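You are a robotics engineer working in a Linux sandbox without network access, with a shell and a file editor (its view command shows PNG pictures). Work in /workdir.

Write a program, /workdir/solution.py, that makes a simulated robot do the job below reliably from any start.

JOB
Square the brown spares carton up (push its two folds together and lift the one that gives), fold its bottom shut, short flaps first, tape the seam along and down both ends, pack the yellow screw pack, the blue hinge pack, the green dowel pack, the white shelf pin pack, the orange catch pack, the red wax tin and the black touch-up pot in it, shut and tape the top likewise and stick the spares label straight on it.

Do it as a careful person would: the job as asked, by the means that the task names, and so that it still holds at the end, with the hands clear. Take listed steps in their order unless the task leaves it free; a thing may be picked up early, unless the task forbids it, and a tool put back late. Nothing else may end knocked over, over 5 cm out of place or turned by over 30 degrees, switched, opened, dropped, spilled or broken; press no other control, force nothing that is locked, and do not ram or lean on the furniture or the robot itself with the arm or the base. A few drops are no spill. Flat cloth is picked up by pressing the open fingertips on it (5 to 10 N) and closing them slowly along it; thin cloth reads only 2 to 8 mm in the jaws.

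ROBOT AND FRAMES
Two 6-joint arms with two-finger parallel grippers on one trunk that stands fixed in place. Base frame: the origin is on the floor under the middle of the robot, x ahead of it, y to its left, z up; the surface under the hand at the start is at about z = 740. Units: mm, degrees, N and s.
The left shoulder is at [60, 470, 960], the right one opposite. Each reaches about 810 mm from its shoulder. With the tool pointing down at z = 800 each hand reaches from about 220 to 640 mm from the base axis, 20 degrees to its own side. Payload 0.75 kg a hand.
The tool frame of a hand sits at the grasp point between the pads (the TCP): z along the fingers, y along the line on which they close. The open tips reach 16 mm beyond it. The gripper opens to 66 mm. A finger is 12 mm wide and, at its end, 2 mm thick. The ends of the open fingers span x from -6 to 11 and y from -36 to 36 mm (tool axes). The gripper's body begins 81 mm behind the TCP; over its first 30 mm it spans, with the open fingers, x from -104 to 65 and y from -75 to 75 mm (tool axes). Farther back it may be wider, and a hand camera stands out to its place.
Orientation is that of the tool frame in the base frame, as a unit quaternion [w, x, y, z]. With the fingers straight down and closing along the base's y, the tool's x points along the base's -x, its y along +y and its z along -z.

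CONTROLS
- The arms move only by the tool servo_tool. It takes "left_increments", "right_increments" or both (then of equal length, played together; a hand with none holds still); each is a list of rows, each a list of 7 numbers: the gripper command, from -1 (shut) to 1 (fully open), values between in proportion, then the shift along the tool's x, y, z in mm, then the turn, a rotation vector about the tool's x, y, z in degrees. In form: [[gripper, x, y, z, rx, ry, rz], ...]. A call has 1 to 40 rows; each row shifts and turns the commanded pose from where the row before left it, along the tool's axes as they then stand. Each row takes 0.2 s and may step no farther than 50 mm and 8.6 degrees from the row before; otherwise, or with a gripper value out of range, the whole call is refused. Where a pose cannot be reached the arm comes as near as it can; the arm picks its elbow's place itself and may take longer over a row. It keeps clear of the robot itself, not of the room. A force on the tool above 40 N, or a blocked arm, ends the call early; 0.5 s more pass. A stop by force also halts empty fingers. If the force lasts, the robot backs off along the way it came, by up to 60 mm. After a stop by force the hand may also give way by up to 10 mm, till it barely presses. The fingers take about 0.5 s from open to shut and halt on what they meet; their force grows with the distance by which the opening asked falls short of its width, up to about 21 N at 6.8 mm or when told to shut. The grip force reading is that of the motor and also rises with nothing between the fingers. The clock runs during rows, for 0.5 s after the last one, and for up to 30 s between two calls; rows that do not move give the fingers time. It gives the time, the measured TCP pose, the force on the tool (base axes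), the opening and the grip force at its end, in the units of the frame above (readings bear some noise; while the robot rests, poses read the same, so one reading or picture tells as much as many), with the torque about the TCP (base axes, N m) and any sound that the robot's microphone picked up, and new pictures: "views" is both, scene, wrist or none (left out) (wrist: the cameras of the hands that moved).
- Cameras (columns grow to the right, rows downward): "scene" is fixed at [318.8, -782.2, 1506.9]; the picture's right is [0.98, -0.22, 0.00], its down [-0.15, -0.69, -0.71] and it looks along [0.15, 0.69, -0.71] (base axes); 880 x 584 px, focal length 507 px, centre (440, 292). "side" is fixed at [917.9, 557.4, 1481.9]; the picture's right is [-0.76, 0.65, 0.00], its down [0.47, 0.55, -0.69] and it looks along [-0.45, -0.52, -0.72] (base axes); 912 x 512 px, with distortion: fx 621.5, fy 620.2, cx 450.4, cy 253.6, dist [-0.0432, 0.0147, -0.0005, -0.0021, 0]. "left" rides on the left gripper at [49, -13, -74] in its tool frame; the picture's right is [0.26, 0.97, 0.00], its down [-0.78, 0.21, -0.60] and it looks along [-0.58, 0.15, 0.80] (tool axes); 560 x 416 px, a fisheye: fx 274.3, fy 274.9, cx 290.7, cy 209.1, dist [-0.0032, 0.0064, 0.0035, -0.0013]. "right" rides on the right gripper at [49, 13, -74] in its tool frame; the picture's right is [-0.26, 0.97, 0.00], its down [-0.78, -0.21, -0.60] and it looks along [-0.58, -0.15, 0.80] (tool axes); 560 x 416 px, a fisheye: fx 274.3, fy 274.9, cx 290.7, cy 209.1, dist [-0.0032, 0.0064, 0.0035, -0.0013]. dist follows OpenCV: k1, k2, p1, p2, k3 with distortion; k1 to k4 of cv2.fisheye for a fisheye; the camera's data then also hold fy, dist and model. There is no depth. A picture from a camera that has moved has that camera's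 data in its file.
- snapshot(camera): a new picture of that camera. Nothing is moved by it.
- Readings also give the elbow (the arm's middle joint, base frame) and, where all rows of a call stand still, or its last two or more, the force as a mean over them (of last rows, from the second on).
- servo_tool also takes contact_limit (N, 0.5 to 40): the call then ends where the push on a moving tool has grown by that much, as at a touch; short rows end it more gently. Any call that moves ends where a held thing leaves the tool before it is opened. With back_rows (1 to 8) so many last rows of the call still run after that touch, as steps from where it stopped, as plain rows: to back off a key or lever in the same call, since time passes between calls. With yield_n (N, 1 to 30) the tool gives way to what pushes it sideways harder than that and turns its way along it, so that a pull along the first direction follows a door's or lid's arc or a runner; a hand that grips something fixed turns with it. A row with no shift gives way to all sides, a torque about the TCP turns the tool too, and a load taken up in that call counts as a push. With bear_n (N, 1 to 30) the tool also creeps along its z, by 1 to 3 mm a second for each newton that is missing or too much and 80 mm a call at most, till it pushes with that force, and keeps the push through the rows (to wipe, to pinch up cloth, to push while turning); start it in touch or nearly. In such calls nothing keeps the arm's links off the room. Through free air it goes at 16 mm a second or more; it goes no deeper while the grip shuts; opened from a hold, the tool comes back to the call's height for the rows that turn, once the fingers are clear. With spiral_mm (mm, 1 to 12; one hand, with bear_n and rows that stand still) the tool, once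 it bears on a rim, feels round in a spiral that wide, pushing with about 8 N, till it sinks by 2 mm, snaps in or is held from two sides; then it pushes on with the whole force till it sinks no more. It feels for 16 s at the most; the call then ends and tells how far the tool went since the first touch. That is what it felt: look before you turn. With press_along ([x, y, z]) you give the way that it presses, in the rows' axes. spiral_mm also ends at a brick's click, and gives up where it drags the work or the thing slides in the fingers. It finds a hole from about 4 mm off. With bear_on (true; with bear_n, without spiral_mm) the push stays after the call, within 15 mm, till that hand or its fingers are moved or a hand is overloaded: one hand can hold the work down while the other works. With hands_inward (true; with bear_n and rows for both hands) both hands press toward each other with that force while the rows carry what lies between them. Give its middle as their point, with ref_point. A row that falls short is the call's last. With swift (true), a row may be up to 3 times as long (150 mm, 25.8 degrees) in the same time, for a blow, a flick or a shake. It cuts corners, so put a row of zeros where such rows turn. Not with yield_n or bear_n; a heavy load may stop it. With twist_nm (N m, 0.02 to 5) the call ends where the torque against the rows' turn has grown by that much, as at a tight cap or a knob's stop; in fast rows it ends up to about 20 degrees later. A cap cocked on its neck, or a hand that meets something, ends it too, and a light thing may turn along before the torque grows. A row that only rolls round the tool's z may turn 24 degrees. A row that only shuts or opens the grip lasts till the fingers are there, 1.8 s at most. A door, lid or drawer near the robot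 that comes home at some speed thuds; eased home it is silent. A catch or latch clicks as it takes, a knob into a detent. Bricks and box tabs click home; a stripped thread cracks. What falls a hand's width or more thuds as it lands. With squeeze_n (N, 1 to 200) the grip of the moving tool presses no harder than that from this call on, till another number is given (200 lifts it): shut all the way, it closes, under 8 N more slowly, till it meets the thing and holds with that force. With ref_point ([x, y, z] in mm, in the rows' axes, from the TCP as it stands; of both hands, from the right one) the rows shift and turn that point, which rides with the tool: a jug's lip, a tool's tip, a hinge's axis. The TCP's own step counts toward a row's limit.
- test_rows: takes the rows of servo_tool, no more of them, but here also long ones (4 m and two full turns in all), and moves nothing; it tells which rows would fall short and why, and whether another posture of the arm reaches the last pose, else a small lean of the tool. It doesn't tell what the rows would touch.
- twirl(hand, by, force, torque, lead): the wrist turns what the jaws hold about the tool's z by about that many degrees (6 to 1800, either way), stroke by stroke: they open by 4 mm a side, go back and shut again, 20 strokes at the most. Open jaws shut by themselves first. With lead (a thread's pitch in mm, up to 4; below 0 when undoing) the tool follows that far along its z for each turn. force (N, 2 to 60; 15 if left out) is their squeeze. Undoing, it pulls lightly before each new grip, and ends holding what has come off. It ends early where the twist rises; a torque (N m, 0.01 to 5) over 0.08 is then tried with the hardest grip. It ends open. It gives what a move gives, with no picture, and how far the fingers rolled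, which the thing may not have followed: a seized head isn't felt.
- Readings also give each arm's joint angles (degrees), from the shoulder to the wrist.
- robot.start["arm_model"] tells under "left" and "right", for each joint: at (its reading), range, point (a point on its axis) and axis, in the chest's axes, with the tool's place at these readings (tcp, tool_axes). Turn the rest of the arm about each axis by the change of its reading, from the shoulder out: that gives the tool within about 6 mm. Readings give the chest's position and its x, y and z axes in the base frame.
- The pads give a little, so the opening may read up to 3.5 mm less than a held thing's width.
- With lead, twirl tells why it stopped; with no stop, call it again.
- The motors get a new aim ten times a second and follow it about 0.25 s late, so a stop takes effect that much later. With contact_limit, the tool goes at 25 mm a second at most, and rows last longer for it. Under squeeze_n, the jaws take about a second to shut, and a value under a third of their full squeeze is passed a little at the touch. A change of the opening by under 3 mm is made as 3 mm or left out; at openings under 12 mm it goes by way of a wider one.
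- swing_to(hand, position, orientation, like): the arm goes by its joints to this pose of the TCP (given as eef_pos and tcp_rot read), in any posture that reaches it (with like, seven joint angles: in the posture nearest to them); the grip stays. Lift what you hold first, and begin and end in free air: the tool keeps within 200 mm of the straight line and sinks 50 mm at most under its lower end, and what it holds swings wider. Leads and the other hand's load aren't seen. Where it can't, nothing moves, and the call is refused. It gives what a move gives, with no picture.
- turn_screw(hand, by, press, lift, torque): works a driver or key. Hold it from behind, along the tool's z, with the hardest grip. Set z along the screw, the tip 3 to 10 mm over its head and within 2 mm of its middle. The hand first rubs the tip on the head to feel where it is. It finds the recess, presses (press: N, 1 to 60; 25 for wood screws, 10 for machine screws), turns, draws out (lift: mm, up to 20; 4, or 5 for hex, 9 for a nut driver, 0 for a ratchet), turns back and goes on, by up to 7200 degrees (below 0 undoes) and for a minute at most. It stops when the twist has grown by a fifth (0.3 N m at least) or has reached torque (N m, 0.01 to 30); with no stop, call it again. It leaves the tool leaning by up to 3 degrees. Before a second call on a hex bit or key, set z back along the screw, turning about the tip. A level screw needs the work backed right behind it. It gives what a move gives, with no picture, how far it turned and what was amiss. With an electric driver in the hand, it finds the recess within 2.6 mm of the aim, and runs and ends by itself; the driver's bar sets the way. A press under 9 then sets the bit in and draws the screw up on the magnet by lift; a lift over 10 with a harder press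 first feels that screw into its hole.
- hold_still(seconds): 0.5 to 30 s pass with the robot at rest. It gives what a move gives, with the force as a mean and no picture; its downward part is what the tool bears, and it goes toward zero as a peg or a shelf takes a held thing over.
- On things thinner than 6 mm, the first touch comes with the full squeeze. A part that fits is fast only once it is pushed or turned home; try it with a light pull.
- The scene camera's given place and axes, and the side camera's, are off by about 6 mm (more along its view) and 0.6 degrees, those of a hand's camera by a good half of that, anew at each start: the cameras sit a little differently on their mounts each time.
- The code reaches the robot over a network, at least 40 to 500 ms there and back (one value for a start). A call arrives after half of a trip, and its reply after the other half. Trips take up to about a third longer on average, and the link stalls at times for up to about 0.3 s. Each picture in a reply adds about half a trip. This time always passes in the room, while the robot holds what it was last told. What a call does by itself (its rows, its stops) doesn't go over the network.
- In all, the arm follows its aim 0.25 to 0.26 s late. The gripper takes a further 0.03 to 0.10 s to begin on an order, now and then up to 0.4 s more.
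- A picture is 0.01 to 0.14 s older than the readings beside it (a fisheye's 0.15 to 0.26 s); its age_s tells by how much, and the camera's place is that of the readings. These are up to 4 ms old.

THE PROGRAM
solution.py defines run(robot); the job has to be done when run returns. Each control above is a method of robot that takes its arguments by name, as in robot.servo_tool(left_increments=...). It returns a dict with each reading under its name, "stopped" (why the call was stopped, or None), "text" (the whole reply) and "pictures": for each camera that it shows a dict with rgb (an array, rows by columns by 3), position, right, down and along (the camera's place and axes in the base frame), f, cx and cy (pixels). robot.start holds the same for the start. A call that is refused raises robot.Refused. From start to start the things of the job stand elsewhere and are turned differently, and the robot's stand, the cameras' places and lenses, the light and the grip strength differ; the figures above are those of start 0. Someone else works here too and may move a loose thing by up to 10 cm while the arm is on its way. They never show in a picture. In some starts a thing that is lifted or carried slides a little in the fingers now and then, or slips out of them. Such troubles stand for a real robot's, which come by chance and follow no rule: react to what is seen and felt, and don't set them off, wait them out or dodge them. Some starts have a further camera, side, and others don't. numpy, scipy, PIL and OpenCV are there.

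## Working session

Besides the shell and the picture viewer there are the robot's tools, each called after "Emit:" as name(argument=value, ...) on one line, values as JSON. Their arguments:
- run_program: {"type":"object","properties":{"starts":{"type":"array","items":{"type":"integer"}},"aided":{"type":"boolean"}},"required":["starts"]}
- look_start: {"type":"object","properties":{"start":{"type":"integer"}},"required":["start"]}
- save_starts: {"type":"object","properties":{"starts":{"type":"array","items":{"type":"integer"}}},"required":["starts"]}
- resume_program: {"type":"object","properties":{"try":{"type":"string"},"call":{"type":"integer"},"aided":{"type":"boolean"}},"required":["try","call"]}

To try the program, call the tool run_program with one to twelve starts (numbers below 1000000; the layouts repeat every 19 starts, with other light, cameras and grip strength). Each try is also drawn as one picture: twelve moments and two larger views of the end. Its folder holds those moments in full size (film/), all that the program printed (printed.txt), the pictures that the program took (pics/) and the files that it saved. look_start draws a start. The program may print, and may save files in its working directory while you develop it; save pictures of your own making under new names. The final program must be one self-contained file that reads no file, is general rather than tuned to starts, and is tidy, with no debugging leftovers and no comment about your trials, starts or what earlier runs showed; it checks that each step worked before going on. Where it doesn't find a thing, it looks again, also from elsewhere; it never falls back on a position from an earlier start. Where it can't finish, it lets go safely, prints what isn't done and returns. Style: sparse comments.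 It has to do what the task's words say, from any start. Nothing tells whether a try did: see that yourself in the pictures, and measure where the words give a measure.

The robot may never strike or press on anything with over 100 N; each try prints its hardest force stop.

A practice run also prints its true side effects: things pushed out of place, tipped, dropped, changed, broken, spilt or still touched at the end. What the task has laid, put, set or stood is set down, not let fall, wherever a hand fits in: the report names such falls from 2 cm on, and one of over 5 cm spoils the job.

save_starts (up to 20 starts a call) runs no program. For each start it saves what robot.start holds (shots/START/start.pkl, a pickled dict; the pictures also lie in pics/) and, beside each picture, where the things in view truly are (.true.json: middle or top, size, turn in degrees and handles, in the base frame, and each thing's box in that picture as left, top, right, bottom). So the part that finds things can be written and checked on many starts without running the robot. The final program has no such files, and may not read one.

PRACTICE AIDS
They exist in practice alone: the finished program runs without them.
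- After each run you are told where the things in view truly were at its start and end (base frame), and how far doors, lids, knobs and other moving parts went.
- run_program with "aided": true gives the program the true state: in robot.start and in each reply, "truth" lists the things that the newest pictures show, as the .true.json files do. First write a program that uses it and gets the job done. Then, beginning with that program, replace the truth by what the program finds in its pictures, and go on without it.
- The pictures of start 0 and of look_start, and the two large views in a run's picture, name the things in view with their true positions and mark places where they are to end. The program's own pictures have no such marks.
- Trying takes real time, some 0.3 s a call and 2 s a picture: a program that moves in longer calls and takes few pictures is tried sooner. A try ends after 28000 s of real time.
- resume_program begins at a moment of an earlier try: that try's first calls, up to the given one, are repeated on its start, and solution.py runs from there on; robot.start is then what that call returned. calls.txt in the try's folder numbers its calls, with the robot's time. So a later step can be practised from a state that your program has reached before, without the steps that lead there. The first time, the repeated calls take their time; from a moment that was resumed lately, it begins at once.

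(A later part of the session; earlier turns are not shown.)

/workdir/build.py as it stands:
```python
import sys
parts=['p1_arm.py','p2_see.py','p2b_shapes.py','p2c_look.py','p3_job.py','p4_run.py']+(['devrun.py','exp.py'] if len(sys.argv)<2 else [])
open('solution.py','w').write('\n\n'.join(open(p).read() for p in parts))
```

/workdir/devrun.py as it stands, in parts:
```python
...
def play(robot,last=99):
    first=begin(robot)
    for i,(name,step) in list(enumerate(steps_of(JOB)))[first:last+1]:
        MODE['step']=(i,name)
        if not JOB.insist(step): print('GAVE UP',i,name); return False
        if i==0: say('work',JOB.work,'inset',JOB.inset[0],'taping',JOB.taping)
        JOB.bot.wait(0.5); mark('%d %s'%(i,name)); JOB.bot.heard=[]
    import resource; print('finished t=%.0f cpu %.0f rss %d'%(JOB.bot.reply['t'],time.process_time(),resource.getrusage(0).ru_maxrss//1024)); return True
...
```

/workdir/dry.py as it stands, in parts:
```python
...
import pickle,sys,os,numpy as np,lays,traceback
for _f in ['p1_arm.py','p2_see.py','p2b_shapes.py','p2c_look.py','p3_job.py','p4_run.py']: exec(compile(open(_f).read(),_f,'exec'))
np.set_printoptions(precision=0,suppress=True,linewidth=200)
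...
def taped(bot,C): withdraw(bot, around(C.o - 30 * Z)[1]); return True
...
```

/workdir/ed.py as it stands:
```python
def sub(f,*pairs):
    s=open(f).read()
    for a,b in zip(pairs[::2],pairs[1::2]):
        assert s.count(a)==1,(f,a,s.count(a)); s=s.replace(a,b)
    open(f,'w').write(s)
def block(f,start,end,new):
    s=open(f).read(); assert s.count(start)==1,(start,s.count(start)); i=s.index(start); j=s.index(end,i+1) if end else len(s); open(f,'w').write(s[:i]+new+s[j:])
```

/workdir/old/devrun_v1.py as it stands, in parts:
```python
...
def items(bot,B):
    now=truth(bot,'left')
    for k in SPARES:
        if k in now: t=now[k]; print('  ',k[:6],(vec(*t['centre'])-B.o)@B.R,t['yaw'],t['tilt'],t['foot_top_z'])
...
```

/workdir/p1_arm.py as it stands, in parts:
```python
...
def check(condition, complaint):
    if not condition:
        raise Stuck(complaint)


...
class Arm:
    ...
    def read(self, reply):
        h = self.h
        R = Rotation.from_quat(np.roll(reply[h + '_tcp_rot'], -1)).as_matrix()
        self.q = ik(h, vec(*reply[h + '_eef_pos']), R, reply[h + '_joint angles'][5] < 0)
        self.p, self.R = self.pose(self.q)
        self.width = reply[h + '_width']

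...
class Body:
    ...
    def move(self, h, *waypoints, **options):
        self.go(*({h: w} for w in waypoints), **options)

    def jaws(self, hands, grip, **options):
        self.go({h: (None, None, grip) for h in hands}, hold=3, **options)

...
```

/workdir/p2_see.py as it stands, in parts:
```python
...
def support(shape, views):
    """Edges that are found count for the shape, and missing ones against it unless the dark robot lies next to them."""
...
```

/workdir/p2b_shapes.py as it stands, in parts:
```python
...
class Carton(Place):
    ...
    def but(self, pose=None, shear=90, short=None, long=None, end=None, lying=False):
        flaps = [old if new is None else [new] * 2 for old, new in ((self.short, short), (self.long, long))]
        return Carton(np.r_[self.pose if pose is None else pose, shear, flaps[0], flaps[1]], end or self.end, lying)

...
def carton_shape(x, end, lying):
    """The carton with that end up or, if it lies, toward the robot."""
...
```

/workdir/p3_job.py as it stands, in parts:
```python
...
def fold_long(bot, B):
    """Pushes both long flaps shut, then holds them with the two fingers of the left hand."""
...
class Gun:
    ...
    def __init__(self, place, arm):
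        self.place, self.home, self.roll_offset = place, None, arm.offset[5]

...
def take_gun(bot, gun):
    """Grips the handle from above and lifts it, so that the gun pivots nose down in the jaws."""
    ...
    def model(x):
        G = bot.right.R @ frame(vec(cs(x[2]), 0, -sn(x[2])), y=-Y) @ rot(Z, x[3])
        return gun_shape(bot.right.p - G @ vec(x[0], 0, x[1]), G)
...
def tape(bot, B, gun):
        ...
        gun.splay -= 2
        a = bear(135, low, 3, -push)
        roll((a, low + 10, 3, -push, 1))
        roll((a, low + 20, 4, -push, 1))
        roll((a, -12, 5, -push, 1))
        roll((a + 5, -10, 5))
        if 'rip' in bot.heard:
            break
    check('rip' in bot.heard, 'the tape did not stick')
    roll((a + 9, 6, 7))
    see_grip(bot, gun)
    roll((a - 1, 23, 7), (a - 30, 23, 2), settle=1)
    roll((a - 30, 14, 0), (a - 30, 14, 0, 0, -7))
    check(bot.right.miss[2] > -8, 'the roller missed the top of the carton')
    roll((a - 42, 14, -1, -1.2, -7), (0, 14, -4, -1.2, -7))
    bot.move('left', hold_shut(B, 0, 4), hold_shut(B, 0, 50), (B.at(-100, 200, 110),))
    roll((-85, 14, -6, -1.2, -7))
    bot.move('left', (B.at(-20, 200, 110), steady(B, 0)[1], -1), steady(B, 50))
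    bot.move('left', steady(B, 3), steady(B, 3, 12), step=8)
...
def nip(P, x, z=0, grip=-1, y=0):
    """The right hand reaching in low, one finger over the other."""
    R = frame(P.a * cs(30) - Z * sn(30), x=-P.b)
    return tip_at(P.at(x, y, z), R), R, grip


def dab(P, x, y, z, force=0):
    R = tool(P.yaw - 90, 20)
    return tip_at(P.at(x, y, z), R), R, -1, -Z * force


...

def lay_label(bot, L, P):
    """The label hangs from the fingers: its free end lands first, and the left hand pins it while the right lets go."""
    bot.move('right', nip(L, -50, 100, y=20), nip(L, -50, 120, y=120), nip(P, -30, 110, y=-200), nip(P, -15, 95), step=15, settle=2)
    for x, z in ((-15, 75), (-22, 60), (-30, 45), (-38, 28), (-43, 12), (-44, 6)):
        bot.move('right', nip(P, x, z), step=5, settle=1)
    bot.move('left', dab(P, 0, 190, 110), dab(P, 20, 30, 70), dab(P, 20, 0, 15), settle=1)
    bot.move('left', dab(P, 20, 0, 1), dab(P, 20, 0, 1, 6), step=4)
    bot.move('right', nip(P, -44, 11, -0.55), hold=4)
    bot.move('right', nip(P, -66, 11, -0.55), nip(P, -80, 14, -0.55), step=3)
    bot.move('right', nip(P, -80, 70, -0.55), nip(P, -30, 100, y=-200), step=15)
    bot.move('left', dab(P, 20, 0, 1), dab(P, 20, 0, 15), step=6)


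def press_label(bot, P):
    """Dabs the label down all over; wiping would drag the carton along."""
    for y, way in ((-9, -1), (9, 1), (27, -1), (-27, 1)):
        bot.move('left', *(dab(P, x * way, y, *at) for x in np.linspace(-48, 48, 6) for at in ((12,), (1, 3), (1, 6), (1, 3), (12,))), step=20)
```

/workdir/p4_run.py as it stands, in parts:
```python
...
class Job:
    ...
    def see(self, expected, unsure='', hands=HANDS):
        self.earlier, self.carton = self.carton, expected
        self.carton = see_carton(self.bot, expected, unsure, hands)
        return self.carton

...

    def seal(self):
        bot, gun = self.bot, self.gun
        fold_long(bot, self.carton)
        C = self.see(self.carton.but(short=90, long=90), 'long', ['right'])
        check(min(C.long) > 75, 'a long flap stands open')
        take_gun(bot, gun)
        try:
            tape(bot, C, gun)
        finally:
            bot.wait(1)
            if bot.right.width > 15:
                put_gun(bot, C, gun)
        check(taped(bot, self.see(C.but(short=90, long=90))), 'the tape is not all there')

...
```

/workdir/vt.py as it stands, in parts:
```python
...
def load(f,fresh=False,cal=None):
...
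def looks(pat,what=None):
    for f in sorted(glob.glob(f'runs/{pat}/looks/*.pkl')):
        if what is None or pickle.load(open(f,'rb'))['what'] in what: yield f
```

```bash
cd /workdir; export OMP_NUM_THREADS=1; cat > t39.py <<'E'
"scan margins on shut cartons"
exec(open('vt.py').read())
out={}
for f in looks(sys.argv[1],['carton']):
    d=pickle.load(open(f,'rb'))
    if 'x' not in d or min(d['guess'][6:])<80 or d['step'][1]!='seal': continue
    bot,views,d=load(f); model=lambda x:carton_shape(x,*d['carton']); x=d['x'].copy(); x[4:]=90
    kind=('both' if not d['ranges'] else 'held' if len(d['ranges'])==2 else 'review',d['carton'][0])
    for vs,nm in ((views,'all'),([v for v in views if v.name!='side'],'noside')):
        own=support(model(x),vs)
        for k in (4,5,6,7):
            vals=np.arange(-70,80,9); sc=np.array([support(model(np.r_[x[:k],a,x[k+1:]]),vs) for a in vals])
            out.setdefault((kind,nm,k>5),[]).append((round(own-sc.max()),vals[sc.argmax()]))
for k,v in sorted(out.items()): print(k,len(v),[(int(a),int(b)) for a,b in sorted(v)[:7]])
E
time python t39.py '066_*'
```

```text
(('both', 'bottom'), 'all', False) 24 [(-9, 56), (-4, 47), (-3, 56), (-3, 74), (-2, -34), (-2, 56), (0, 74)]
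(('both', 'bottom'), 'all', True) 24 [(-41, 74), (-38, 74), (-37, 74), (-29, 74), (-25, 74), (-20, 74), (-19, 74)]
(('both', 'bottom'), 'noside', False) 24 [(-4, 47), (-3, 56), (-2, -34), (-2, 38), (-2, 56), (-2, 56), (-1, 47)]
(('both', 'bottom'), 'noside', True) 24 [(-39, 74), (-32, 74), (-26, 74), (-20, 74), (-20, 74), (-20, 74), (-19, 74)]
(('both', 'top'), 'all', False) 10 [(1, -25), (2, 56), (2, 74), (3, 74), (4, -16), (5, 74), (6, 74)]
(('both', 'top'), 'all', True) 10 [(-38, 74), (-29, 74), (-20, 74), (-17, 65), (-16, 74), (-14, 74), (-14, 74)]
(('both', 'top'), 'noside', False) 10 [(1, -16), (1, 74), (2, 38), (2, 56), (3, -25), (3, -16), (4, 74)]
(('both', 'top'), 'noside', True) 10 [(-37, 74), (-30, 74), (-23, 74), (-20, 74), (-16, 74), (-15, 74), (-11, 74)]
(('held', 'bottom'), 'all', False) 26 [(0, -52), (1, -70), (1, -25), (2, -61), (2, -34), (2, -25), (2, -25)]
(('held', 'bottom'), 'all', True) 26 [(24, 2), (26, -70), (28, 2), (29, 47), (29, 74), (31, 20), (35, -34)]
(('held', 'bottom'), 'noside', False) 26 [(-1, -70), (0, -70), (0, -34), (0, -25), (0, -25), (1, -70), (2, -70)]
(('held', 'bottom'), 'noside', True) 26 [(13, 2), (17, 2), (18, 47), (21, 2), (23, 2), (23, 47), (25, 74)]
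(('held', 'top'), 'all', False) 16 [(-5, 56), (-5, 56), (-4, 56), (-1, -61), (0, -43), (1, -25), (1, -25)]
(('held', 'top'), 'all', True) 16 [(-17, 74), (-17, 74), (-17, 74), (-13, 74), (-13, 74), (-12, 74), (25, 2)]
(('held', 'top'), 'noside', False) 16 [(-5, 56), (-5, 56), (-4, 56), (-1, -61), (0, -43), (1, -25), (1, -25)]
(('held', 'top'), 'noside', True) 16 [(-17, 74), (-17, 74), (-17, 74), (-13, 74), (-13, 74), (-13, 74), (16, -25)]
(('review', 'bottom'), 'all', False) 2 [(2, 29), (9, -34)]
(('review', 'bottom'), 'all', True) 2 [(-51, 56), (-46, 56)]
(('review', 'bottom'), 'noside', False) 2 [(-3, 29), (9, -34)]
(('review', 'bottom'), 'noside', True) 2 [(-51, 56), (-41, 56)]
(('review', 'top'), 'all', False) 2 [(3, -25), (7, -16)]
(('review', 'top'), 'all', True) 2 [(-19, 74), (-15, 74)]
(('review', 'top'), 'noside', False) 2 [(3, -25), (5, -16)]
(('review', 'top'), 'noside', True) 2 [(-19, 74), (-16, 74)]
real	1m9.595s
user	1m8.802s
sys	0m0.475s
```

```bash
cd /workdir; grep -h -B2 "left the tool" runs/06[3-7]*/trace.txt | sed 's/^\([0-9.]*\) \([a-z_]*\) [^|]*|/\1 \2/' | cut -c1-330; grep -l "left the tool" runs/06[3-7]*/trace.txt; sed -n '/MARK 4/,/MARK 5/p' runs/066_start1/notes.txt | cut -c1-250
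```

```text
987.1 pack l [461.1 406.4 779. ] miss [ 0.7 -1.3  1. ] F [2, -1, 4] w 65.8  
990.8 pack l [459.1 407.4 777.1] miss [-1.3 -0.3 -0.9] F [-3, 0, 3] w 39.2  
993.7 pack l [463.8 406.9 875.9] miss [0. 0. 0.] F [0, 0, 1] w 15.9  stopped in row 6 (left hand): the held thing left the tool; the commanded pose is now the measured one
runs/064_start5/trace.txt
 349 MARK 4 to_taping
 351 confirm carton 0.53 0
 394 carton 358 -116 -29 90 90 90 90 90 | e -3 -2 0 1 0 0 -1 -1 | 0.91 0.64
 403 tape gun 411 -358 -6 | e -4 -2 -1 | 0.75 0.77
 411 confirm tape gun 0.43 0.47 6
 420 TROUBLE (5, 'seal') Stuck('stopped in row 13 (right hand): the held thing left the tool; the commanded pose is now the measured one') [('seal', 'take_gun(bot, gun)'), ('take_gun', "bot.convey(*({'right': w} for w in way), step=10, turn=3)"), ('c
 446 carton 357 -120 -29 89 90 90 53 54 | e -4 -1 0 0 1 1 0 1 | 0.81 0.53
 454 confirm carton 0.55 1
 492 carton 358 -117 -29 89 90 90 87 89 | e -3 -1 0 1 0 0 -3 -1 | 0.90 0.64
 500 tape gun 381 -374 -5 | e -3 -1 -1 | 0.72 0.79
 508 confirm tape gun 0.46 0.51 7
 532 grip [-9.8 -4.6] 37.7 [-11.4  -4.5  37.4  -0.9] 21.6
 546 grip [-11.2  -4.6] 36.2 [-13.4  -4.5  36.3   0.1] 21.8 rrr
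 576 grip [-12.1  -5.2] 37.2 [-12.9  -4.4  36.1  -1.9] 21.8 rrrrrrrrrr
 649 carton 358 -120 -29 90 90 90 88 88 | e -2 -2 0 1 0 0 -3 -3 | 0.83 0.51 rrrrrrrrrrrrs
 653 taped True n6:52 54 n24:46 52 n6:58 58
 655 MARK 5 seal
```

```bash
cd /workdir; awk '$1>408 && $1<430' runs/066_start1/trace.txt | sed 's/^\([0-9.]*\) \([a-z_]*\) [^|]*|/\1 \2/' | cut -c1-230; grep -h -A3 -B1 "TROUBLE" runs/066_start7/notes.txt runs/065*/notes.txt runs/066_start{3,5,6,8,9,13,14,16,17,18}/notes.txt 2>/dev/null | grep "TROUBLE" | cut -c1-140; grep -a "left the" runs/06[3-7]*/printed.txt | cut -c1-200; sed -n 1,40p runs/066_start7/printed.txt | cut -c1-200
```

```text
409.7 take_gun r [ 413.2 -355.9  824.6] miss [1.8 2.  1.6] F [0, 1, 3] w 56.0  
410.7 take_gun r [ 410.9 -358.1  822. ] miss [-0.4 -0.2 -1. ] F [1, 2, 2] w 56.0  
413.4 take_gun r [ 411.7 -358.1  778.9] miss [ 0.3 -0.2  0.9] F [2, 2, 3] w 56.0  
415.1 take_gun r [ 411.4 -357.9  777.8] miss [ 0.   0.  -0.2] F [4, 2, 5] w 21.8  
419.7 take_gun r [ 403.5 -355.9  880.8] miss [-0.5 -0.3 -1.8] F [1, 0, 3] w 0.0  
423.2 let_go l [293.5 -85.8 999.9] miss [  2.4 -10.   56.8] F [3, -6, -2] w 65.9 | r [ 403.5 -355.4  880.9] miss [-0.5  0.2 -1.7] F [1, 0, -3] w 0.0  
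424.5 let_go l [ 286.5  -72.3 1015.1] miss [ 4.  -7.7 52.9] F [4, -12, 0] w 65.9  
425.9 let_go r [ 404.1 -355.7  908. ] miss [ 2.3 -0.3  0.5] F [1, 0, -6] w 0.0  
427.3 let_go l [ 277.9  -55.9 1039.3] miss [ 4.2 -2.5 53. ] F [5, -12, 1] w 65.9  
428.8 let_go r [ 402.5 -355.9  937.8] miss [ 2.9 -0.8  0.5] F [0, -1, -5] w 0.0  
 805 TROUBLE (10, 'blue h') Stuck('the blue hinge pack seems to have moved') [('confirm', 'try: _confirm(bot,what,model,x,cameras)'), ('conf
 981 TROUBLE (13, 'orange') Stuck('stopped in row 8 (left hand): the held thing left the tool; the commanded pose is now the measured one') 
1452 TROUBLE (19, 'seal') Stuck('the tape is not all there') [('seal', "check(taped(bot, self.see(C.but(short=90, long=90))), 'the t")] miss
1515 TROUBLE (19, 'seal') Stuck('a long flap stands open') [('seal', "check(min(C.long) > 75, 'a long flap stands open')")] miss [1.4 2.1 3.
1591 TROUBLE (19, 'seal') Stuck('a long flap stands open') [('seal', "check(min(C.long) > 75, 'a long flap stands open')")] miss [1.6 1.8 3.
1669 TROUBLE (19, 'seal') Stuck('a long flap stands open') [('seal', "check(min(C.long) > 75, 'a long flap stands open')")] miss [2.1 2.8 3.
 368 TROUBLE (4, 'to_taping') Stuck('the carton has moved') [('approach', "confirm(bot, 'carton', C.shape, C.x, (*HANDS, *bot.fixed))"), ('c
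 417 TROUBLE (4, 'to_taping') Stuck('the carton has moved') [('approach', "confirm(bot, 'carton', C.shape, C.x, (*HANDS, *bot.fixed))"), ('c
1740 TROUBLE (20, 'fetch_label') Stuck('the label was missed') [('fetch_label', 'take_label(self.bot, self.label)'), ('take_label', "check(b
1765 TROUBLE (20, 'fetch_label') Stuck('the right hand cannot reach [ 313. -118. 1029.]') [('find', 'withdraw(bot, post)'), ('withdraw', 'bo
1818 TROUBLE (20, 'fetch_label') Stuck('the label was not found') [('see_label', "return Place(find(bot, 'label', label_shape, (*L.pose, L.o
 408 TROUBLE (4, 'to_taping') Stuck('the carton has moved') [('approach', "confirm(bot, 'carton', C.shape, C.x, (*HANDS, *bot.fixed))"), ('c
 778 TROUBLE (6, 'turn_over') Stuck('the carton has moved') [('approach', "confirm(bot, 'carton', C.shape, C.x, (*HANDS, *bot.fixed))"), ('c
 833 TROUBLE (6, 'turn_over') Stuck('the carton has moved') [('approach', "confirm(bot, 'carton', C.shape, C.x, (*HANDS, *bot.fixed))"), ('c
 890 TROUBLE (6, 'turn_over') Stuck('the carton has moved') [('approach', "confirm(bot, 'carton', C.shape, C.x, (*HANDS, *bot.fixed))"), ('c
1083 TROUBLE (8, 'spread') Stuck('the carton has moved') [('approach', "confirm(bot, 'carton', C.shape, C.x, (*HANDS, *bot.fixed))"), ('conf
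1307 TROUBLE (12, 'white ') Stuck('the white shelf pin pack has moved') [('pack', 'confirm(bot, name, lambda x: spare_shape(x, name), (*P.po
1944 TROUBLE (20, 'fetch_label') Stuck('the label was missed') [('fetch_label', 'take_label(self.bot, self.label)'), ('take_label', "check(b
1966 TROUBLE (20, 'fetch_label') Stuck('the right hand cannot reach [ 313. -119. 1030.]') [('find', 'withdraw(bot, post)'), ('withdraw', 'bo
1613 TROUBLE (20, 'fetch_label') Stuck('the label was missed') [('fetch_label', 'take_label(self.bot, self.label)'), ('take_label', "check(b
1626 TROUBLE (20, 'fetch_label') Stuck('the carton was not found') [('review', "raise Stuck('the carton was not found')")] miss [ 0.5 -1.  -
1649 TROUBLE (20, 'fetch_label') Stuck('the carton was not found') [('review', "raise Stuck('the carton was not found')")] miss [-0.5 -0.3 -
1656 TROUBLE (20, 'fetch_label') Stuck('the carton was not found') [('review', "raise Stuck('the carton was not found')")] miss [-0.8 -0.3 -
 738 TROUBLE (6, 'turn_over') Stuck('the carton has moved') [('approach', "confirm(bot, 'carton', C.shape, C.x, (*HANDS, *bot.fixed))"), ('c
 792 TROUBLE (6, 'turn_over') Stuck('the carton has moved') [('approach', "confirm(bot, 'carton', C.shape, C.x, (*HANDS, *bot.fixed))"), ('c
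 846 TROUBLE (6, 'turn_over') Stuck('the carton has moved') [('approach', "confirm(bot, 'carton', C.shape, C.x, (*HANDS, *bot.fixed))"), ('c
 900 TROUBLE (6, 'turn_over') Stuck('the carton has moved') [('approach', "confirm(bot, 'carton', C.shape, C.x, (*HANDS, *bot.fixed))"), ('c
 304 TROUBLE (3, 'short_flaps') Stuck('the carton seems to have moved') [('approach', 'try: _approach(bot,C,*a,**k)'), ('approach', "doubt(b
 687 TROUBLE (6, 'turn_over') Stuck('the carton seems to have moved') [('approach', 'try: _approach(bot,C,*a,**k)'), ('approach', "doubt(bot
 730 TROUBLE (6, 'turn_over') Stuck('stopped in row 21 (left hand): the force on the tool passed its limit at 40 N (the readings are from af
 787 TROUBLE (6, 'turn_over') Stuck('stopped in row 12 (left hand): the force on the tool passed its limit at 40 N (the readings are from af
 823 TROUBLE (6, 'turn_over') Stuck('the carton seems to have moved') [('approach', 'try: _approach(bot,C,*a,**k)'), ('approach', "doubt(bot
 707 TROUBLE (8, 'spread') Stuck('a long flap is in the way') [('spread', 'check(max(getattr(self.see(self.carton.but(**{pair: -49}), p')] m
 746 TROUBLE (8, 'spread') Stuck('a long flap is in the way') [('spread', 'check(max(getattr(self.see(self.carton.but(**{pair: -49}), p')] m
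 785 TROUBLE (8, 'spread') Stuck('a long flap is in the way') [('spread', 'check(max(getattr(self.see(self.carton.but(**{pair: -49}), p')] m
 824 TROUBLE (8, 'spread') Stuck('a long flap is in the way') [('spread', 'check(max(getattr(self.see(self.carton.but(**{pair: -49}), p')] m
 653 TROUBLE (6, 'turn_over') Stuck('stopped in row 21 (left hand): the force on the tool passed its limit at 40 N (the readings are from af
 700 TROUBLE (6, 'turn_over') Stuck('stopped in row 12 (left hand): the force on the tool passed its limit at 40 N (the readings are from af
 790 TROUBLE (6, 'turn_over') Stuck('the carton was not found') [('see_carton', "x = find(bot, 'carton', lambda x: carton_shape(x, C.end, C.
 836 TROUBLE (6, 'turn_over') Stuck('stopped in row 21 (left hand): the force on the tool passed its limit at 40 N (the readings are from af
 609 TROUBLE (6, 'turn_over') Stuck('the right hand cannot reach [ 664. -103.  897.]') [('turn_over', 'slide(self.bot, C, pose)'), ('slide',
 646 TROUBLE (6, 'turn_over') Stuck('the right hand cannot reach [ 664. -103.  897.]') [('turn_over', 'slide(self.bot, C, pose)'), ('slide',
 666 TROUBLE (6, 'turn_over') Stuck('the carton was not found') [('review', "raise Stuck('the carton was not found')")] miss [-0.2 -1.6 -5.2
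 670 TROUBLE (6, 'turn_over') Stuck('the carton was not found') [('review', "raise Stuck('the carton was not found')")] miss [-0.6 -0.6 -3.4
 198 TROUBLE (1, 'square') Stuck('the fold did not give') [('square', "C = self.see(square_up(self.bot, C, 2 * self.tries), 'shear'"), ('squ
 714 TROUBLE (6, 'turn_over') Stuck('the carton was not found') [('see_carton', "x = find(bot, 'carton', lambda x: carton_shape(x, C.end, C.
 749 TROUBLE (6, 'turn_over') Stuck('the carton was not found') [('review', "raise Stuck('the carton was not found')")] miss [-1.1 -0.8  1.5
 790 TROUBLE (6, 'turn_over') Stuck('the carton was not found') [('review', "raise Stuck('the carton was not found')")] miss [-0.  -0.7  2.5
 826 TROUBLE (6, 'turn_over') Stuck('the carton was not found') [('review', "raise Stuck('the carton was not found')")] miss [-0.7  0.1  0.5
runs/064_start5/printed.txt:FAILED 11 pack Stuck('stopped in row 6 (left hand): the held thing left the tool; the commanded pose is now the measured one') [('pack', "bot.move('left', (p + 30 * Z,), hi
runs/066_start1/printed.txt:Trouble: stopped in row 13 (right hand): the held thing left the tool; the commanded pose is now the measured one.
runs/066_start7/printed.txt:Trouble: stopped in row 8 (left hand): the held thing left the tool; the commanded pose is now the measured one.
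Trouble: the blue hinge pack seems to have moved.
  at (10, 'blue h') t=805
Trouble: stopped in row 8 (left hand): the held thing left the tool; the commanded pose is now the measured one.
  at (13, 'orange') t=981
Trouble: the tape is not all there.
  at (19, 'seal') t=1452
Trouble: a long flap stands open.
  at (19, 'seal') t=1515
Trouble: a long flap stands open.
  at (19, 'seal') t=1591
Trouble: a long flap stands open.
  at (19, 'seal') t=1669
GAVE UP 19 seal
```

```bash
cd /workdir; export OMP_NUM_THREADS=1; python - <<'E'
from ed import *
block('p3_job.py','def lay_label(','def press_label(','''def lay_label(bot, L, P):
    """The label hangs from the fingers: its free end lands first, and the left hand pins it while the right lets go in the air."""
    bot.move('right', nip(L, -50, 100, y=20), nip(L, -50, 120, y=120), nip(P, -30, 110, y=-200), nip(P, -15, 95), step=15, settle=2)
    for x, z in ((-15, 75), (-22, 60), (-30, 45), (-37, 30), (-39, 22)):
        bot.move('right', nip(P, x, z), step=5, settle=1)
    bot.move('left', dab(P, 0, 190, 110), dab(P, 30, 30, 70), dab(P, 30, 0, 15), settle=1)
    bot.move('left', dab(P, 30, 0, 1), dab(P, 30, 0, 1, 6), step=4)
    bot.jaws(['right'], -0.55)
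    bot.move('right', nip(P, -60, 22, -0.55), nip(P, -80, 24, -0.55), step=3)
    bot.move('right', nip(P, -80, 70, -0.55), nip(P, -30, 100, -0.55, -200), step=15)
    bot.move('left', dab(P, 30, 0, 1), dab(P, 30, 0, 15), step=6)


''')
sub('p3_job.py',"self.place, self.home, self.roll_offset = place, None, arm.offset[5]","self.place, self.home, self.begun, self.roll_offset = place, None, None, arm.offset[5]",
"""    check('rip' in bot.heard, 'the tape did not stick')
""","""    check('rip' in bot.heard, 'the tape did not stick')
    gun.begun = B.end
""")
block('p4_run.py','    def seal(self):','        take_gun(bot, gun)','''    def seal(self):
        bot, gun, shut = self.bot, self.gun, self.carton.but(short=90, long=90)
        begun = gun.begun == shut.end
        if begun and taped(bot, self.see(shut)):
            return
        fold_long(bot, self.carton)
        C = self.see(shut, 'long' * (not begun), ['right'])
        check(min(C.long) > 70, 'a long flap stands open')
''')
E
sed -n '/def seal/,/def turn_over/p' p4_run.py; cat > exp.py <<'E'
def run(robot):
    FILM.update(lay_label=['left','scene'])
    play(robot)
E
python build.py; python dry.py "[0,7]" 5
```

```text
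    def seal(self):
        bot, gun, shut = self.bot, self.gun, self.carton.but(short=90, long=90)
        begun = gun.begun == shut.end
        if begun and taped(bot, self.see(shut)):
            return
        fold_long(bot, self.carton)
        C = self.see(shut, 'long' * (not begun), ['right'])
        check(min(C.long) > 70, 'a long flap stands open')
        take_gun(bot, gun)
        try:
            tape(bot, C, gun)
        finally:
            bot.wait(1)
            if bot.right.width > 15:
                put_gun(bot, C, gun)
        check(taped(bot, self.see(C.but(short=90, long=90))), 'the tape is not all there')

    def turn_over(self):
0 t1156 calls336 pics237; 7 t1139 calls326 pics237; 
0 look_around
1 square l:table=8@0 r:roll=15@0
2 stand
3 short_flaps
4 to_taping
5 seal r:handle=-12@0 hands=11@0 rq6=10@7
6 turn_over
7 stand
8 spread
9 pack l:sheet=-3@7 l:green=14@0 l:white=13@7 l:black=15@0
16 look_again
17 short_flaps
18 to_taping
19 seal r:handle=-12@0 hands=12@0 rq6=10@7
20 fetch_label r:feeder=9@0 hands=6@0
21 press_label
```

```bash
cd /workdir; for d in shots/*; do ls $d/pics 2>/dev/null | grep -q side || echo -n "$(basename $d) "; done; echo; ls shots | tr '\n' ' '; ls -d runs/06[5-6]*; du -sh runs; df -h /workdir | tail -1
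```

```text
0 1 10 11 12 13 14 15 16 17 18 2 3 4 5 6 7 8 9 runs/065_start0
runs/065_start1
runs/065_start10
runs/065_start11
runs/065_start2
runs/065_start3
runs/065_start4
runs/065_start5
runs/065_start6
runs/065_start7
runs/065_start8
runs/065_start9
runs/066_start1
runs/066_start10
runs/066_start11
runs/066_start12
runs/066_start13
runs/066_start15
runs/066_start16
runs/066_start17
runs/066_start4
runs/066_start7
runs/066_start8
runs/066_start9
6.4G	runs
/dev/vda        252G  8.8G   73G  11% /
```

```bash
cd /workdir; export OMP_NUM_THREADS=1; cat > exp.py <<'E'
def run(robot):
    if int(os.getcwd().split('start')[-1])%2: robot.start['pictures'].pop('side',0)
    FILM.update(lay_label=['left','scene'])
    play(robot)
E
python build.py
```

```text
(no output)
```

Emit:
run_program(starts=[114,116,117,119,120,121,123,125,127,128,130,131], aided=true)

```text
start 114: the program ran to its end; ended at 1363 s after 676 calls; force stops 0; side effects: none; picture: runs/070_start114/film.png
truly, at the start (base frame, mm): brown spares carton middle [405.0, 19.0, 742.0], turned -95.0 degrees; yellow screw pack middle [386.0, 236.0, 766.0], turned -68.0 degrees; brown spares carton inside top [361.0, 23.0, 828.0], turned -95.0 degrees; blue hinge pack middle [354.0, 331.0, 762.0], turned -75.0 degrees; green dowel pack middle [462.0, 262.0, 769.0], turned -77.0 degrees; white shelf pin pack middle [430.0, 357.0, 764.0], turned -66.0 degrees; orange catch pack middle [538.0, 287.0, 763.0], turned -70.0 degrees; red wax tin middle [511.0, 383.0, 761.0], turned -72.0 degrees; black touch-up pot middle [612.0, 317.0, 769.0], turned -72.0 degrees; spares label middle [435.0, -502.0, 824.0], turned -90.0 degrees; brown spares carton front bottom flap middle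 [312.0, 28.0, 742.0], turned to 0.0 degrees (shut 90.0, open 0.0); brown spares carton left bottom flap middle [319.0, 62.0, 749.0], turned to 0.0 degrees (shut 90.0, open 0.0); brown spares carton left wall middle [408.0, 54.0, 749.0], turned to 2.0 degrees (shut 90.0, open 0.0); brown spares carton back bottom flap middle [297.0, -142.0, 752.0], turned to 0.0 degrees (shut 90.0, open 0.0); brown spares carton back wall middle [390.0, -150.0, 752.0], turned to 178.0 degrees (shut 90.0, open 0.0); brown spares carton left top flap middle [498.0, 46.0, 749.0], turned to 0.0 degrees (shut 90.0, open 0.0)
truly, at the end (base frame, mm): brown spares carton middle [393.0, -50.0, 792.0], turned -27.0 degrees; spares label middle [372.0, -89.0, 845.0], turned -117.0 degrees; label feeder middle [462.0, -502.0, 786.0], turned -90.0 degrees; red carton tape gun middle [444.0, -364.0, 778.0], turned 1.0 degrees; tape gun board middle [440.0, -432.0, 744.0], turned -90.0 degrees; brown spares carton back top flap middle [333.0, -166.0, 843.0], turned to 90.1 degrees (shut 90.0, open 0.0); brown spares carton back wall middle [314.0, -205.0, 792.0], turned to 90.1 degrees (shut 90.0, open 0.0); spares board middle [484.0, 322.0, 744.0], turned -72.0 degrees; brown spares carton right top flap middle [423.0, -163.0, 839.0], turned to 90.0 degrees (shut 90.0, open 0.0); orange work shirt middle [423.0, 630.0, 751.0], its own corners (two of the hem, then the upper outer ends) [[581.0, 675.0, 748.0], [581.0, 583.0, 750.0], [478.0, 530.0, 750.0], [478.0, 731.0, 750.0]], the middle of its top edge [606.0, 630.0, 742.0], 29% lying open; brown spares carton right wall middle [462.0, -182.0, 792.0], turned to 89.9 degrees (shut 90.0, open 0.0); brown spares carton left top flap middle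 [283.0, -92.0, 839.0], turned to 90.0 degrees (shut 90.0, open 0.0); brown spares carton front top flap middle [373.0, -88.0, 843.0], turned to 90.2 degrees (shut 90.0, open 0.0)
truly, parts that move: brown spares carton front bottom flap turns from 90 (shut) to 0 (open) degrees: 0 at the start, -2.3 to 90.3 on the way, 90 at the end; brown spares carton left bottom flap turns from 90 (shut) to 0 (open) degrees: 0 at the start, 0 to 140.7 on the way, 89.7 at the end; brown spares carton left wall turns from 90 (shut) to 0 (open) degrees: 2 at the start, 2 to 93.4 on the way, 89.9 at the end; brown spares carton back bottom flap turns from 90 (shut) to 0 (open) degrees: 0 at the start, -3.6 to 90.3 on the way, 90 at the end; brown spares carton back wall turns from 90 (shut) to 0 (open) degrees: 178 at the start, 45 to 178 on the way, 90.1 at the end; brown spares carton left top flap turns from 90 (shut) to 0 (open) degrees: 0 at the start, -87 to 135.3 on the way, 90 at the end; brown spares carton front top flap turns from 90 (shut) to 0 (open) degrees: 0 at the start, -89.2 to 90.3 on the way, 90.2 at the end; brown spares carton right bottom flap turns from 90 (shut) to 0 (open) degrees: -0 at the start, -0 to 140.9 on the way, 89.7 at the end
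finished t=1363 cpu 49 rss 260

start 116: the program ran to its end; ended at 1548 s after 710 calls; force stops 0; side effects: none; picture: runs/070_start116/film.png
truly, at the start (base frame, mm): brown spares carton middle [382.0, 31.0, 742.0], turned -88.0 degrees; yellow screw pack middle [328.0, 252.0, 766.0], turned -93.0 degrees; brown spares carton inside top [337.0, 29.0, 828.0], turned -88.0 degrees; blue hinge pack middle [339.0, 352.0, 762.0], turned -100.0 degrees; green dowel pack middle [407.0, 243.0, 769.0], turned -102.0 degrees; white shelf pin pack middle [419.0, 342.0, 764.0], turned -91.0 degrees; orange catch pack middle [487.0, 233.0, 763.0], turned -95.0 degrees; red wax tin middle [503.0, 332.0, 761.0], turned -97.0 degrees; black touch-up pot middle [567.0, 229.0, 769.0], turned -97.0 degrees; spares label middle [453.0, -472.0, 824.0], turned -88.0 degrees; brown spares carton front bottom flap middle [288.0, 28.0, 742.0], turned to 0.0 degrees (shut 90.0, open 0.0); brown spares carton left wall middle [381.0, 66.0, 749.0], turned to 2.0 degrees (shut 90.0, open 0.0); brown spares carton back wall middle [388.0, -139.0, 752.0], turned to 178.0 degrees (shut 90.0, open 0.0); brown spares carton left bottom flap middle [291.0, 63.0, 749.0], turned to 0.0 degrees (shut 90.0, open 0.0); brown spares carton back bottom flap middle [294.0, -142.0, 752.0], turned to 0.0 degrees (shut 90.0, open 0.0); brown spares carton front top flap middle [476.0, 34.0, 742.0], turned to 0.0 degrees (shut 90.0, open 0.0)
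truly, at the end (base frame, mm): brown spares carton middle [392.0, -36.0, 792.0], turned -27.0 degrees; spares label middle [368.0, -78.0, 845.0], turned -118.0 degrees; label feeder middle [479.0, -472.0, 786.0], turned -88.0 degrees; tape gun board middle [457.0, -402.0, 744.0], turned -88.0 degrees; red carton tape gun middle [459.0, -335.0, 778.0], turned 2.0 degrees; spares board middle [453.0, 289.0, 744.0], turned -97.0 degrees; brown spares carton back top flap middle [332.0, -152.0, 843.0], turned to 90.1 degrees (shut 90.0, open 0.0); brown spares carton back wall middle [312.0, -190.0, 792.0], turned to 90.1 degrees (shut 90.0, open 0.0); brown spares carton right top flap middle [422.0, -149.0, 839.0], turned to 90.0 degrees (shut 90.0, open 0.0); orange work shirt middle [423.0, 630.0, 751.0], its own corners (two of the hem, then the upper outer ends) [[580.0, 676.0, 748.0], [580.0, 584.0, 750.0], [478.0, 530.0, 750.0], [478.0, 731.0, 750.0]], the middle of its top edge [606.0, 630.0, 742.0], 29% lying open; brown spares carton right wall middle [460.0, -169.0, 792.0], turned to 89.9 degrees (shut 90.0, open 0.0); brown spares carton left top flap middle [282.0, -77.0, 839.0], turned to 90.0 degrees (shut 90.0, open 0.0); brown spares carton front top flap middle [372.0, -74.0, 843.0], turned to 90.2 degrees (shut 90.0, open 0.0)
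truly, parts that move: brown spares carton front bottom flap turns from 90 (shut) to 0 (open) degrees: 0 at the start, -1.6 to 90.3 on the way, 90 at the end; brown spares carton left wall turns from 90 (shut) to 0 (open) degrees: 2 at the start, 2 to 92.1 on the way, 89.9 at the end; brown spares carton back wall turns from 90 (shut) to 0 (open) degrees: 178 at the start, 45 to 178 on the way, 90.1 at the end; brown spares carton left bottom flap turns from 90 (shut) to 0 (open) degrees: 0 at the start, -0.4 to 140.4 on the way, 89.7 at the end; brown spares carton back bottom flap turns from 90 (shut) to 0 (open) degrees: 0 at the start, -1.4 to 90.3 on the way, 90 at the end; brown spares carton front top flap turns from 90 (shut) to 0 (open) degrees: 0 at the start, -90.4 to 90.3 on the way, 90.2 at the end; brown spares carton left top flap turns from 90 (shut) to 0 (open) degrees: 0 at the start, -87.3 to 135.3 on the way, 90 at the end; brown spares carton back top flap turns from 90 (shut) to 0 (open) degrees: 0 at the start, -89.8 to 90.3 on the way, 90.1 at the end
Trouble: stopped in row 7 (left hand): the held thing left the tool; the commanded pose is now the measured one.
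  at (9, 'yellow') t=791
finished t=1548 cpu 56 rss 259

start 117: the program ran to its end; ended at 1698 s after 777 calls; force stops 0; side effects: none; picture: runs/070_start117/film.png
truly, at the start (base frame, mm): brown spares carton middle [455.0, 18.0, 742.0], turned -92.0 degrees; yellow screw pack middle [612.0, 329.0, 766.0], turned 90.0 degrees; brown spares carton inside top [411.0, 19.0, 828.0], turned -92.0 degrees; blue hinge pack middle [606.0, 229.0, 762.0], turned 83.0 degrees; green dowel pack middle [532.0, 334.0, 769.0], turned 81.0 degrees; white shelf pin pack middle [526.0, 234.0, 764.0], turned 92.0 degrees; orange catch pack middle [452.0, 339.0, 763.0], turned 88.0 degrees; red wax tin middle [441.0, 240.0, 761.0], turned 86.0 degrees; black touch-up pot middle [372.0, 339.0, 769.0], turned 86.0 degrees; spares label middle [447.0, -498.0, 824.0], turned -85.0 degrees; spares board middle [489.0, 287.0, 744.0], turned 86.0 degrees; brown spares carton back bottom flap middle [355.0, -149.0, 752.0], turned to 0.0 degrees (shut 90.0, open 0.0); brown spares carton front bottom flap middle [361.0, 21.0, 742.0], turned to 0.0 degrees (shut 90.0, open 0.0); brown spares carton right bottom flap middle [358.0, -184.0, 745.0], turned to -0.0 degrees (shut 90.0, open 0.0); brown spares carton left bottom flap middle [367.0, 56.0, 749.0], turned to 0.0 degrees (shut 90.0, open 0.0); brown spares carton back wall middle [449.0, -152.0, 752.0], turned to 178.0 degrees (shut 90.0, open 0.0)
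truly, at the end (base frame, mm): brown spares carton middle [399.0, -51.0, 792.0], turned -30.0 degrees; yellow screw pack middle [336.0, -156.0, 763.0], turned 150.0 degrees; brown spares carton inside top [356.0, -126.0, 748.0], turned -30.0 degrees; blue hinge pack middle [309.0, -61.0, 760.0], turned -31.0 degrees; green dowel pack middle [373.0, -95.0, 763.0], turned 148.0 degrees; white shelf pin pack middle [272.0, -115.0, 762.0], turned -30.0 degrees; orange catch pack middle [401.0, -200.0, 761.0], turned 154.0 degrees; red wax tin middle [440.0, -138.0, 759.0], turned 145.0 degrees; black touch-up pot middle [339.0, -150.0, 800.0], turned 146.0 degrees; spares label middle [378.0, -89.0, 845.0], turned -120.0 degrees; label feeder middle [474.0, -496.0, 786.0], turned -84.0 degrees; red carton tape gun middle [445.0, -360.0, 778.0], turned 7.0 degrees; tape gun board middle [446.0, -428.0, 744.0], turned -85.0 degrees; brown spares carton back top flap middle [334.0, -165.0, 843.0], turned to 90.1 degrees (shut 90.0, open 0.0); brown spares carton back wall middle [313.0, -202.0, 792.0], turned to 90.1 degrees (shut 90.0, open 0.0); spares board middle [489.0, 288.0, 744.0], turned 86.0 degrees
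truly, parts that move: brown spares carton back bottom flap turns from 90 (shut) to 0 (open) degrees: 0 at the start, -0.9 to 90.3 on the way, 90 at the end; brown spares carton front bottom flap turns from 90 (shut) to 0 (open) degrees: 0 at the start, -0.8 to 90.3 on the way, 90 at the end; brown spares carton right bottom flap turns from 90 (shut) to 0 (open) degrees: -0 at the start, -0.3 to 140 on the way, 89.7 at the end; brown spares carton left bottom flap turns from 90 (shut) to 0 (open) degrees: 0 at the start, -0.3 to 140.7 on the way, 89.7 at the end; brown spares carton back wall turns from 90 (shut) to 0 (open) degrees: 178 at the start, 45 to 178 on the way, 90.1 at the end; brown spares carton left wall turns from 90 (shut) to 0 (open) degrees: 2 at the start, 2 to 93.5 on the way, 89.9 at the end; brown spares carton left top flap turns from 90 (shut) to 0 (open) degrees: 0 at the start, -86.5 to 135.3 on the way, 89.9 at the end; brown spares carton front top flap turns from 90 (shut) to 0 (open) degrees: 0 at the start, -90.4 to 90.3 on the way, 90.2 at the end
Trouble: the tape gun seems to have moved.
  at (19, 'seal') t=1107
Trouble: the tape is not all there.
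  at (19, 'seal') t=1347
finished t=1698 cpu 54 rss 245

start 119: the program ran to its end; ended at 1532 s after 647 calls; force stops 0; side effects: none; picture: runs/070_start119/film.png
truly, at the start (base frame, mm): brown spares carton middle [437.0, 70.0, 742.0], turned -101.0 degrees; yellow screw pack middle [362.0, 311.0, 766.0], turned -96.0 degrees; brown spares carton inside top [393.0, 79.0, 828.0], turned -101.0 degrees; blue hinge pack middle [379.0, 410.0, 762.0], turned -103.0 degrees; green dowel pack middle [441.0, 297.0, 769.0], turned -105.0 degrees; white shelf pin pack middle [458.0, 396.0, 764.0], turned -94.0 degrees; orange catch pack middle [520.0, 284.0, 763.0], turned -98.0 degrees; red wax tin middle [542.0, 381.0, 761.0], turned -100.0 degrees; black touch-up pot middle [600.0, 275.0, 769.0], turned -100.0 degrees; spares label middle [464.0, -509.0, 824.0], turned -86.0 degrees; brown spares carton back bottom flap middle [312.0, -78.0, 752.0], turned to 0.0 degrees (shut 90.0, open 0.0); brown spares carton back wall middle [404.0, -96.0, 752.0], turned to 178.0 degrees (shut 90.0, open 0.0); brown spares carton front bottom flap middle [345.0, 88.0, 742.0], turned to 0.0 degrees (shut 90.0, open 0.0); brown spares carton left bottom flap middle [355.0, 122.0, 749.0], turned to 0.0 degrees (shut 90.0, open 0.0); brown spares carton left wall middle [444.0, 105.0, 749.0], turned to 2.0 degrees (shut 90.0, open 0.0); brown spares carton back top flap middle [496.0, -115.0, 752.0], turned to 0.0 degrees (shut 90.0, open 0.0)
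truly, at the end (base frame, mm): brown spares carton middle [384.0, -54.0, 792.0], turned -28.0 degrees; yellow screw pack middle [324.0, -161.0, 763.0], turned -28.0 degrees; brown spares carton inside top [343.0, -130.0, 748.0], turned -28.0 degrees; blue hinge pack middle [294.0, -68.0, 760.0], turned 152.0 degrees; green dowel pack middle [359.0, -99.0, 763.0], turned -28.0 degrees; white shelf pin pack middle [257.0, -120.0, 762.0], turned 153.0 degrees; orange catch pack middle [394.0, -203.0, 761.0], turned -22.0 degrees; red wax tin middle [431.0, -140.0, 759.0], turned -39.0 degrees; black touch-up pot middle [324.0, -155.0, 800.0], turned -37.0 degrees; spares label middle [363.0, -94.0, 845.0], turned -119.0 degrees; label feeder middle [490.0, -507.0, 786.0], turned -86.0 degrees; brown spares carton back top flap middle [323.0, -169.0, 843.0], turned to 90.1 degrees (shut 90.0, open 0.0); red carton tape gun middle [466.0, -370.0, 778.0], turned 4.0 degrees; brown spares carton back wall middle [303.0, -207.0, 792.0], turned to 90.1 degrees (shut 90.0, open 0.0); tape gun board middle [464.0, -438.0, 744.0], turned -86.0 degrees; spares board middle [489.0, 340.0, 744.0], turned -100.0 degrees
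truly, parts that move: brown spares carton back bottom flap turns from 90 (shut) to 0 (open) degrees: 0 at the start, -1.2 to 90.3 on the way, 90 at the end; brown spares carton back wall turns from 90 (shut) to 0 (open) degrees: 178 at the start, 45.8 to 178 on the way, 90.1 at the end; brown spares carton front bottom flap turns from 90 (shut) to 0 (open) degrees: 0 at the start, -0.1 to 90.3 on the way, 90 at the end; brown spares carton left bottom flap turns from 90 (shut) to 0 (open) degrees: 0 at the start, 0 to 140.4 on the way, 89.7 at the end; brown spares carton left wall turns from 90 (shut) to 0 (open) degrees: 2 at the start, 2 to 91.5 on the way, 89.9 at the end; brown spares carton back top flap turns from 90 (shut) to 0 (open) degrees: 0 at the start, -93.3 to 90.3 on the way, 90.1 at the end; brown spares carton left top flap turns from 90 (shut) to 0 (open) degrees: 0 at the start, -86.2 to 135.2 on the way, 90 at the end; brown spares carton front top flap turns from 90 (shut) to 0 (open) degrees: 0 at the start, -87.9 to 90.3 on the way, 90.2 at the end
Trouble: it found no way there; nothing moved.
  at (20, 'fetch_label') t=1362
finished t=1531 cpu 45 rss 246

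start 120: the program ran to its end; ended at 1495 s after 709 calls; force stops 0; side effects: none; picture: runs/070_start120/film.png
truly, at the start (base frame, mm): brown spares carton middle [445.0, 27.0, 742.0], turned -110.0 degrees; yellow screw pack middle [334.0, 265.0, 766.0], turned -87.0 degrees; brown spares carton inside top [403.0, 42.0, 828.0], turned -110.0 degrees; blue hinge pack middle [336.0, 365.0, 762.0], turned -94.0 degrees; green dowel pack middle [414.0, 263.0, 769.0], turned -96.0 degrees; white shelf pin pack middle [416.0, 363.0, 764.0], turned -85.0 degrees; orange catch pack middle [494.0, 261.0, 763.0], turned -89.0 degrees; red wax tin middle [501.0, 361.0, 761.0], turned -91.0 degrees; black touch-up pot middle [574.0, 264.0, 769.0], turned -91.0 degrees; spares label middle [465.0, -494.0, 824.0], turned -93.0 degrees; brown spares carton back bottom flap middle [299.0, -101.0, 752.0], turned to 0.0 degrees (shut 90.0, open 0.0); brown spares carton back wall middle [387.0, -133.0, 752.0], turned to 178.0 degrees (shut 90.0, open 0.0); brown spares carton front bottom flap middle [356.0, 59.0, 742.0], turned to 0.0 degrees (shut 90.0, open 0.0); brown spares carton right bottom flap middle [290.0, -136.0, 745.0], turned to -0.0 degrees (shut 90.0, open 0.0); brown spares carton left bottom flap middle [372.0, 90.0, 749.0], turned to 0.0 degrees (shut 90.0, open 0.0); brown spares carton right wall middle [375.0, -166.0, 745.0], turned to 2.0 degrees (shut 90.0, open 0.0)
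truly, at the end (base frame, mm): brown spares carton middle [405.0, -46.0, 792.0], turned -29.0 degrees; spares label middle [382.0, -86.0, 845.0], turned -120.0 degrees; label feeder middle [491.0, -495.0, 786.0], turned -93.0 degrees; spares board middle [455.0, 312.0, 744.0], turned -91.0 degrees; brown spares carton back top flap middle [341.0, -159.0, 843.0], turned to 90.1 degrees (shut 90.0, open 0.0); tape gun board middle [474.0, -424.0, 744.0], turned -93.0 degrees; red carton tape gun middle [489.0, -357.0, 778.0], turned -3.0 degrees; brown spares carton back wall middle [319.0, -197.0, 792.0], turned to 90.1 degrees (shut 90.0, open 0.0); brown spares carton right top flap middle [431.0, -160.0, 839.0], turned to 89.9 degrees (shut 90.0, open 0.0); orange work shirt middle [423.0, 630.0, 751.0], its own corners (two of the hem, then the upper outer ends) [[580.0, 676.0, 748.0], [580.0, 584.0, 750.0], [478.0, 530.0, 750.0], [478.0, 731.0, 750.0]], the middle of its top edge [606.0, 630.0, 742.0], 29% lying open; brown spares carton right wall middle [468.0, -181.0, 792.0], turned to 89.9 degrees (shut 90.0, open 0.0); brown spares carton left top flap middle [294.0, -83.0, 839.0], turned to 89.9 degrees (shut 90.0, open 0.0); brown spares carton front top flap middle [384.0, -83.0, 843.0], turned to 90.2 degrees (shut 90.0, open 0.0)
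truly, parts that move: brown spares carton back bottom flap turns from 90 (shut) to 0 (open) degrees: 0 at the start, -1.8 to 90.3 on the way, 90 at the end; brown spares carton back wall turns from 90 (shut) to 0 (open) degrees: 178 at the start, 47.2 to 178 on the way, 90.1 at the end; brown spares carton front bottom flap turns from 90 (shut) to 0 (open) degrees: 0 at the start, -0.6 to 90.3 on the way, 90 at the end; brown spares carton right bottom flap turns from 90 (shut) to 0 (open) degrees: -0 at the start, -5.4 to 140.1 on the way, 89.7 at the end; brown spares carton left bottom flap turns from 90 (shut) to 0 (open) degrees: 0 at the start, -0.7 to 140.6 on the way, 89.7 at the end; brown spares carton right wall turns from 90 (shut) to 0 (open) degrees: 2 at the start, 2 to 132.8 on the way, 89.9 at the end; brown spares carton left wall turns from 90 (shut) to 0 (open) degrees: 2 at the start, 2 to 90.4 on the way, 89.9 at the end; brown spares carton left top flap turns from 90 (shut) to 0 (open) degrees: 0 at the start, -86.3 to 135.3 on the way, 89.9 at the end
Trouble: a short flap was missed.
  at (2, 'stand') t=249
finished t=1495 cpu 51 rss 257

start 121: the program ran to its end; ended at 1507 s after 659 calls; force stops 0; side effects: none; picture: runs/070_start121/film.png
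truly, at the start (base frame, mm): brown spares carton middle [485.0, 38.0, 742.0], turned -90.0 degrees; yellow screw pack middle [390.0, 250.0, 766.0], turned -86.0 degrees; brown spares carton inside top [440.0, 38.0, 828.0], turned -90.0 degrees; blue hinge pack middle [390.0, 350.0, 762.0], turned -93.0 degrees; green dowel pack middle [470.0, 250.0, 769.0], turned -95.0 degrees; white shelf pin pack middle [470.0, 350.0, 764.0], turned -84.0 degrees; orange catch pack middle [550.0, 250.0, 763.0], turned -88.0 degrees; red wax tin middle [555.0, 350.0, 761.0], turned -90.0 degrees; black touch-up pot middle [630.0, 255.0, 769.0], turned -90.0 degrees; spares label middle [560.0, -481.0, 824.0], turned -88.0 degrees; brown spares carton back bottom flap middle [391.0, -132.0, 752.0], turned to 0.0 degrees (shut 90.0, open 0.0); brown spares carton front bottom flap middle [391.0, 38.0, 742.0], turned to 0.0 degrees (shut 90.0, open 0.0); brown spares carton left bottom flap middle [395.0, 73.0, 749.0], turned to 0.0 degrees (shut 90.0, open 0.0); brown spares carton right bottom flap middle [395.0, -167.0, 745.0], turned to -0.0 degrees (shut 90.0, open 0.0); brown spares carton back wall middle [485.0, -132.0, 752.0], turned to 178.0 degrees (shut 90.0, open 0.0); brown spares carton left wall middle [484.0, 73.0, 749.0], turned to 2.0 degrees (shut 90.0, open 0.0)
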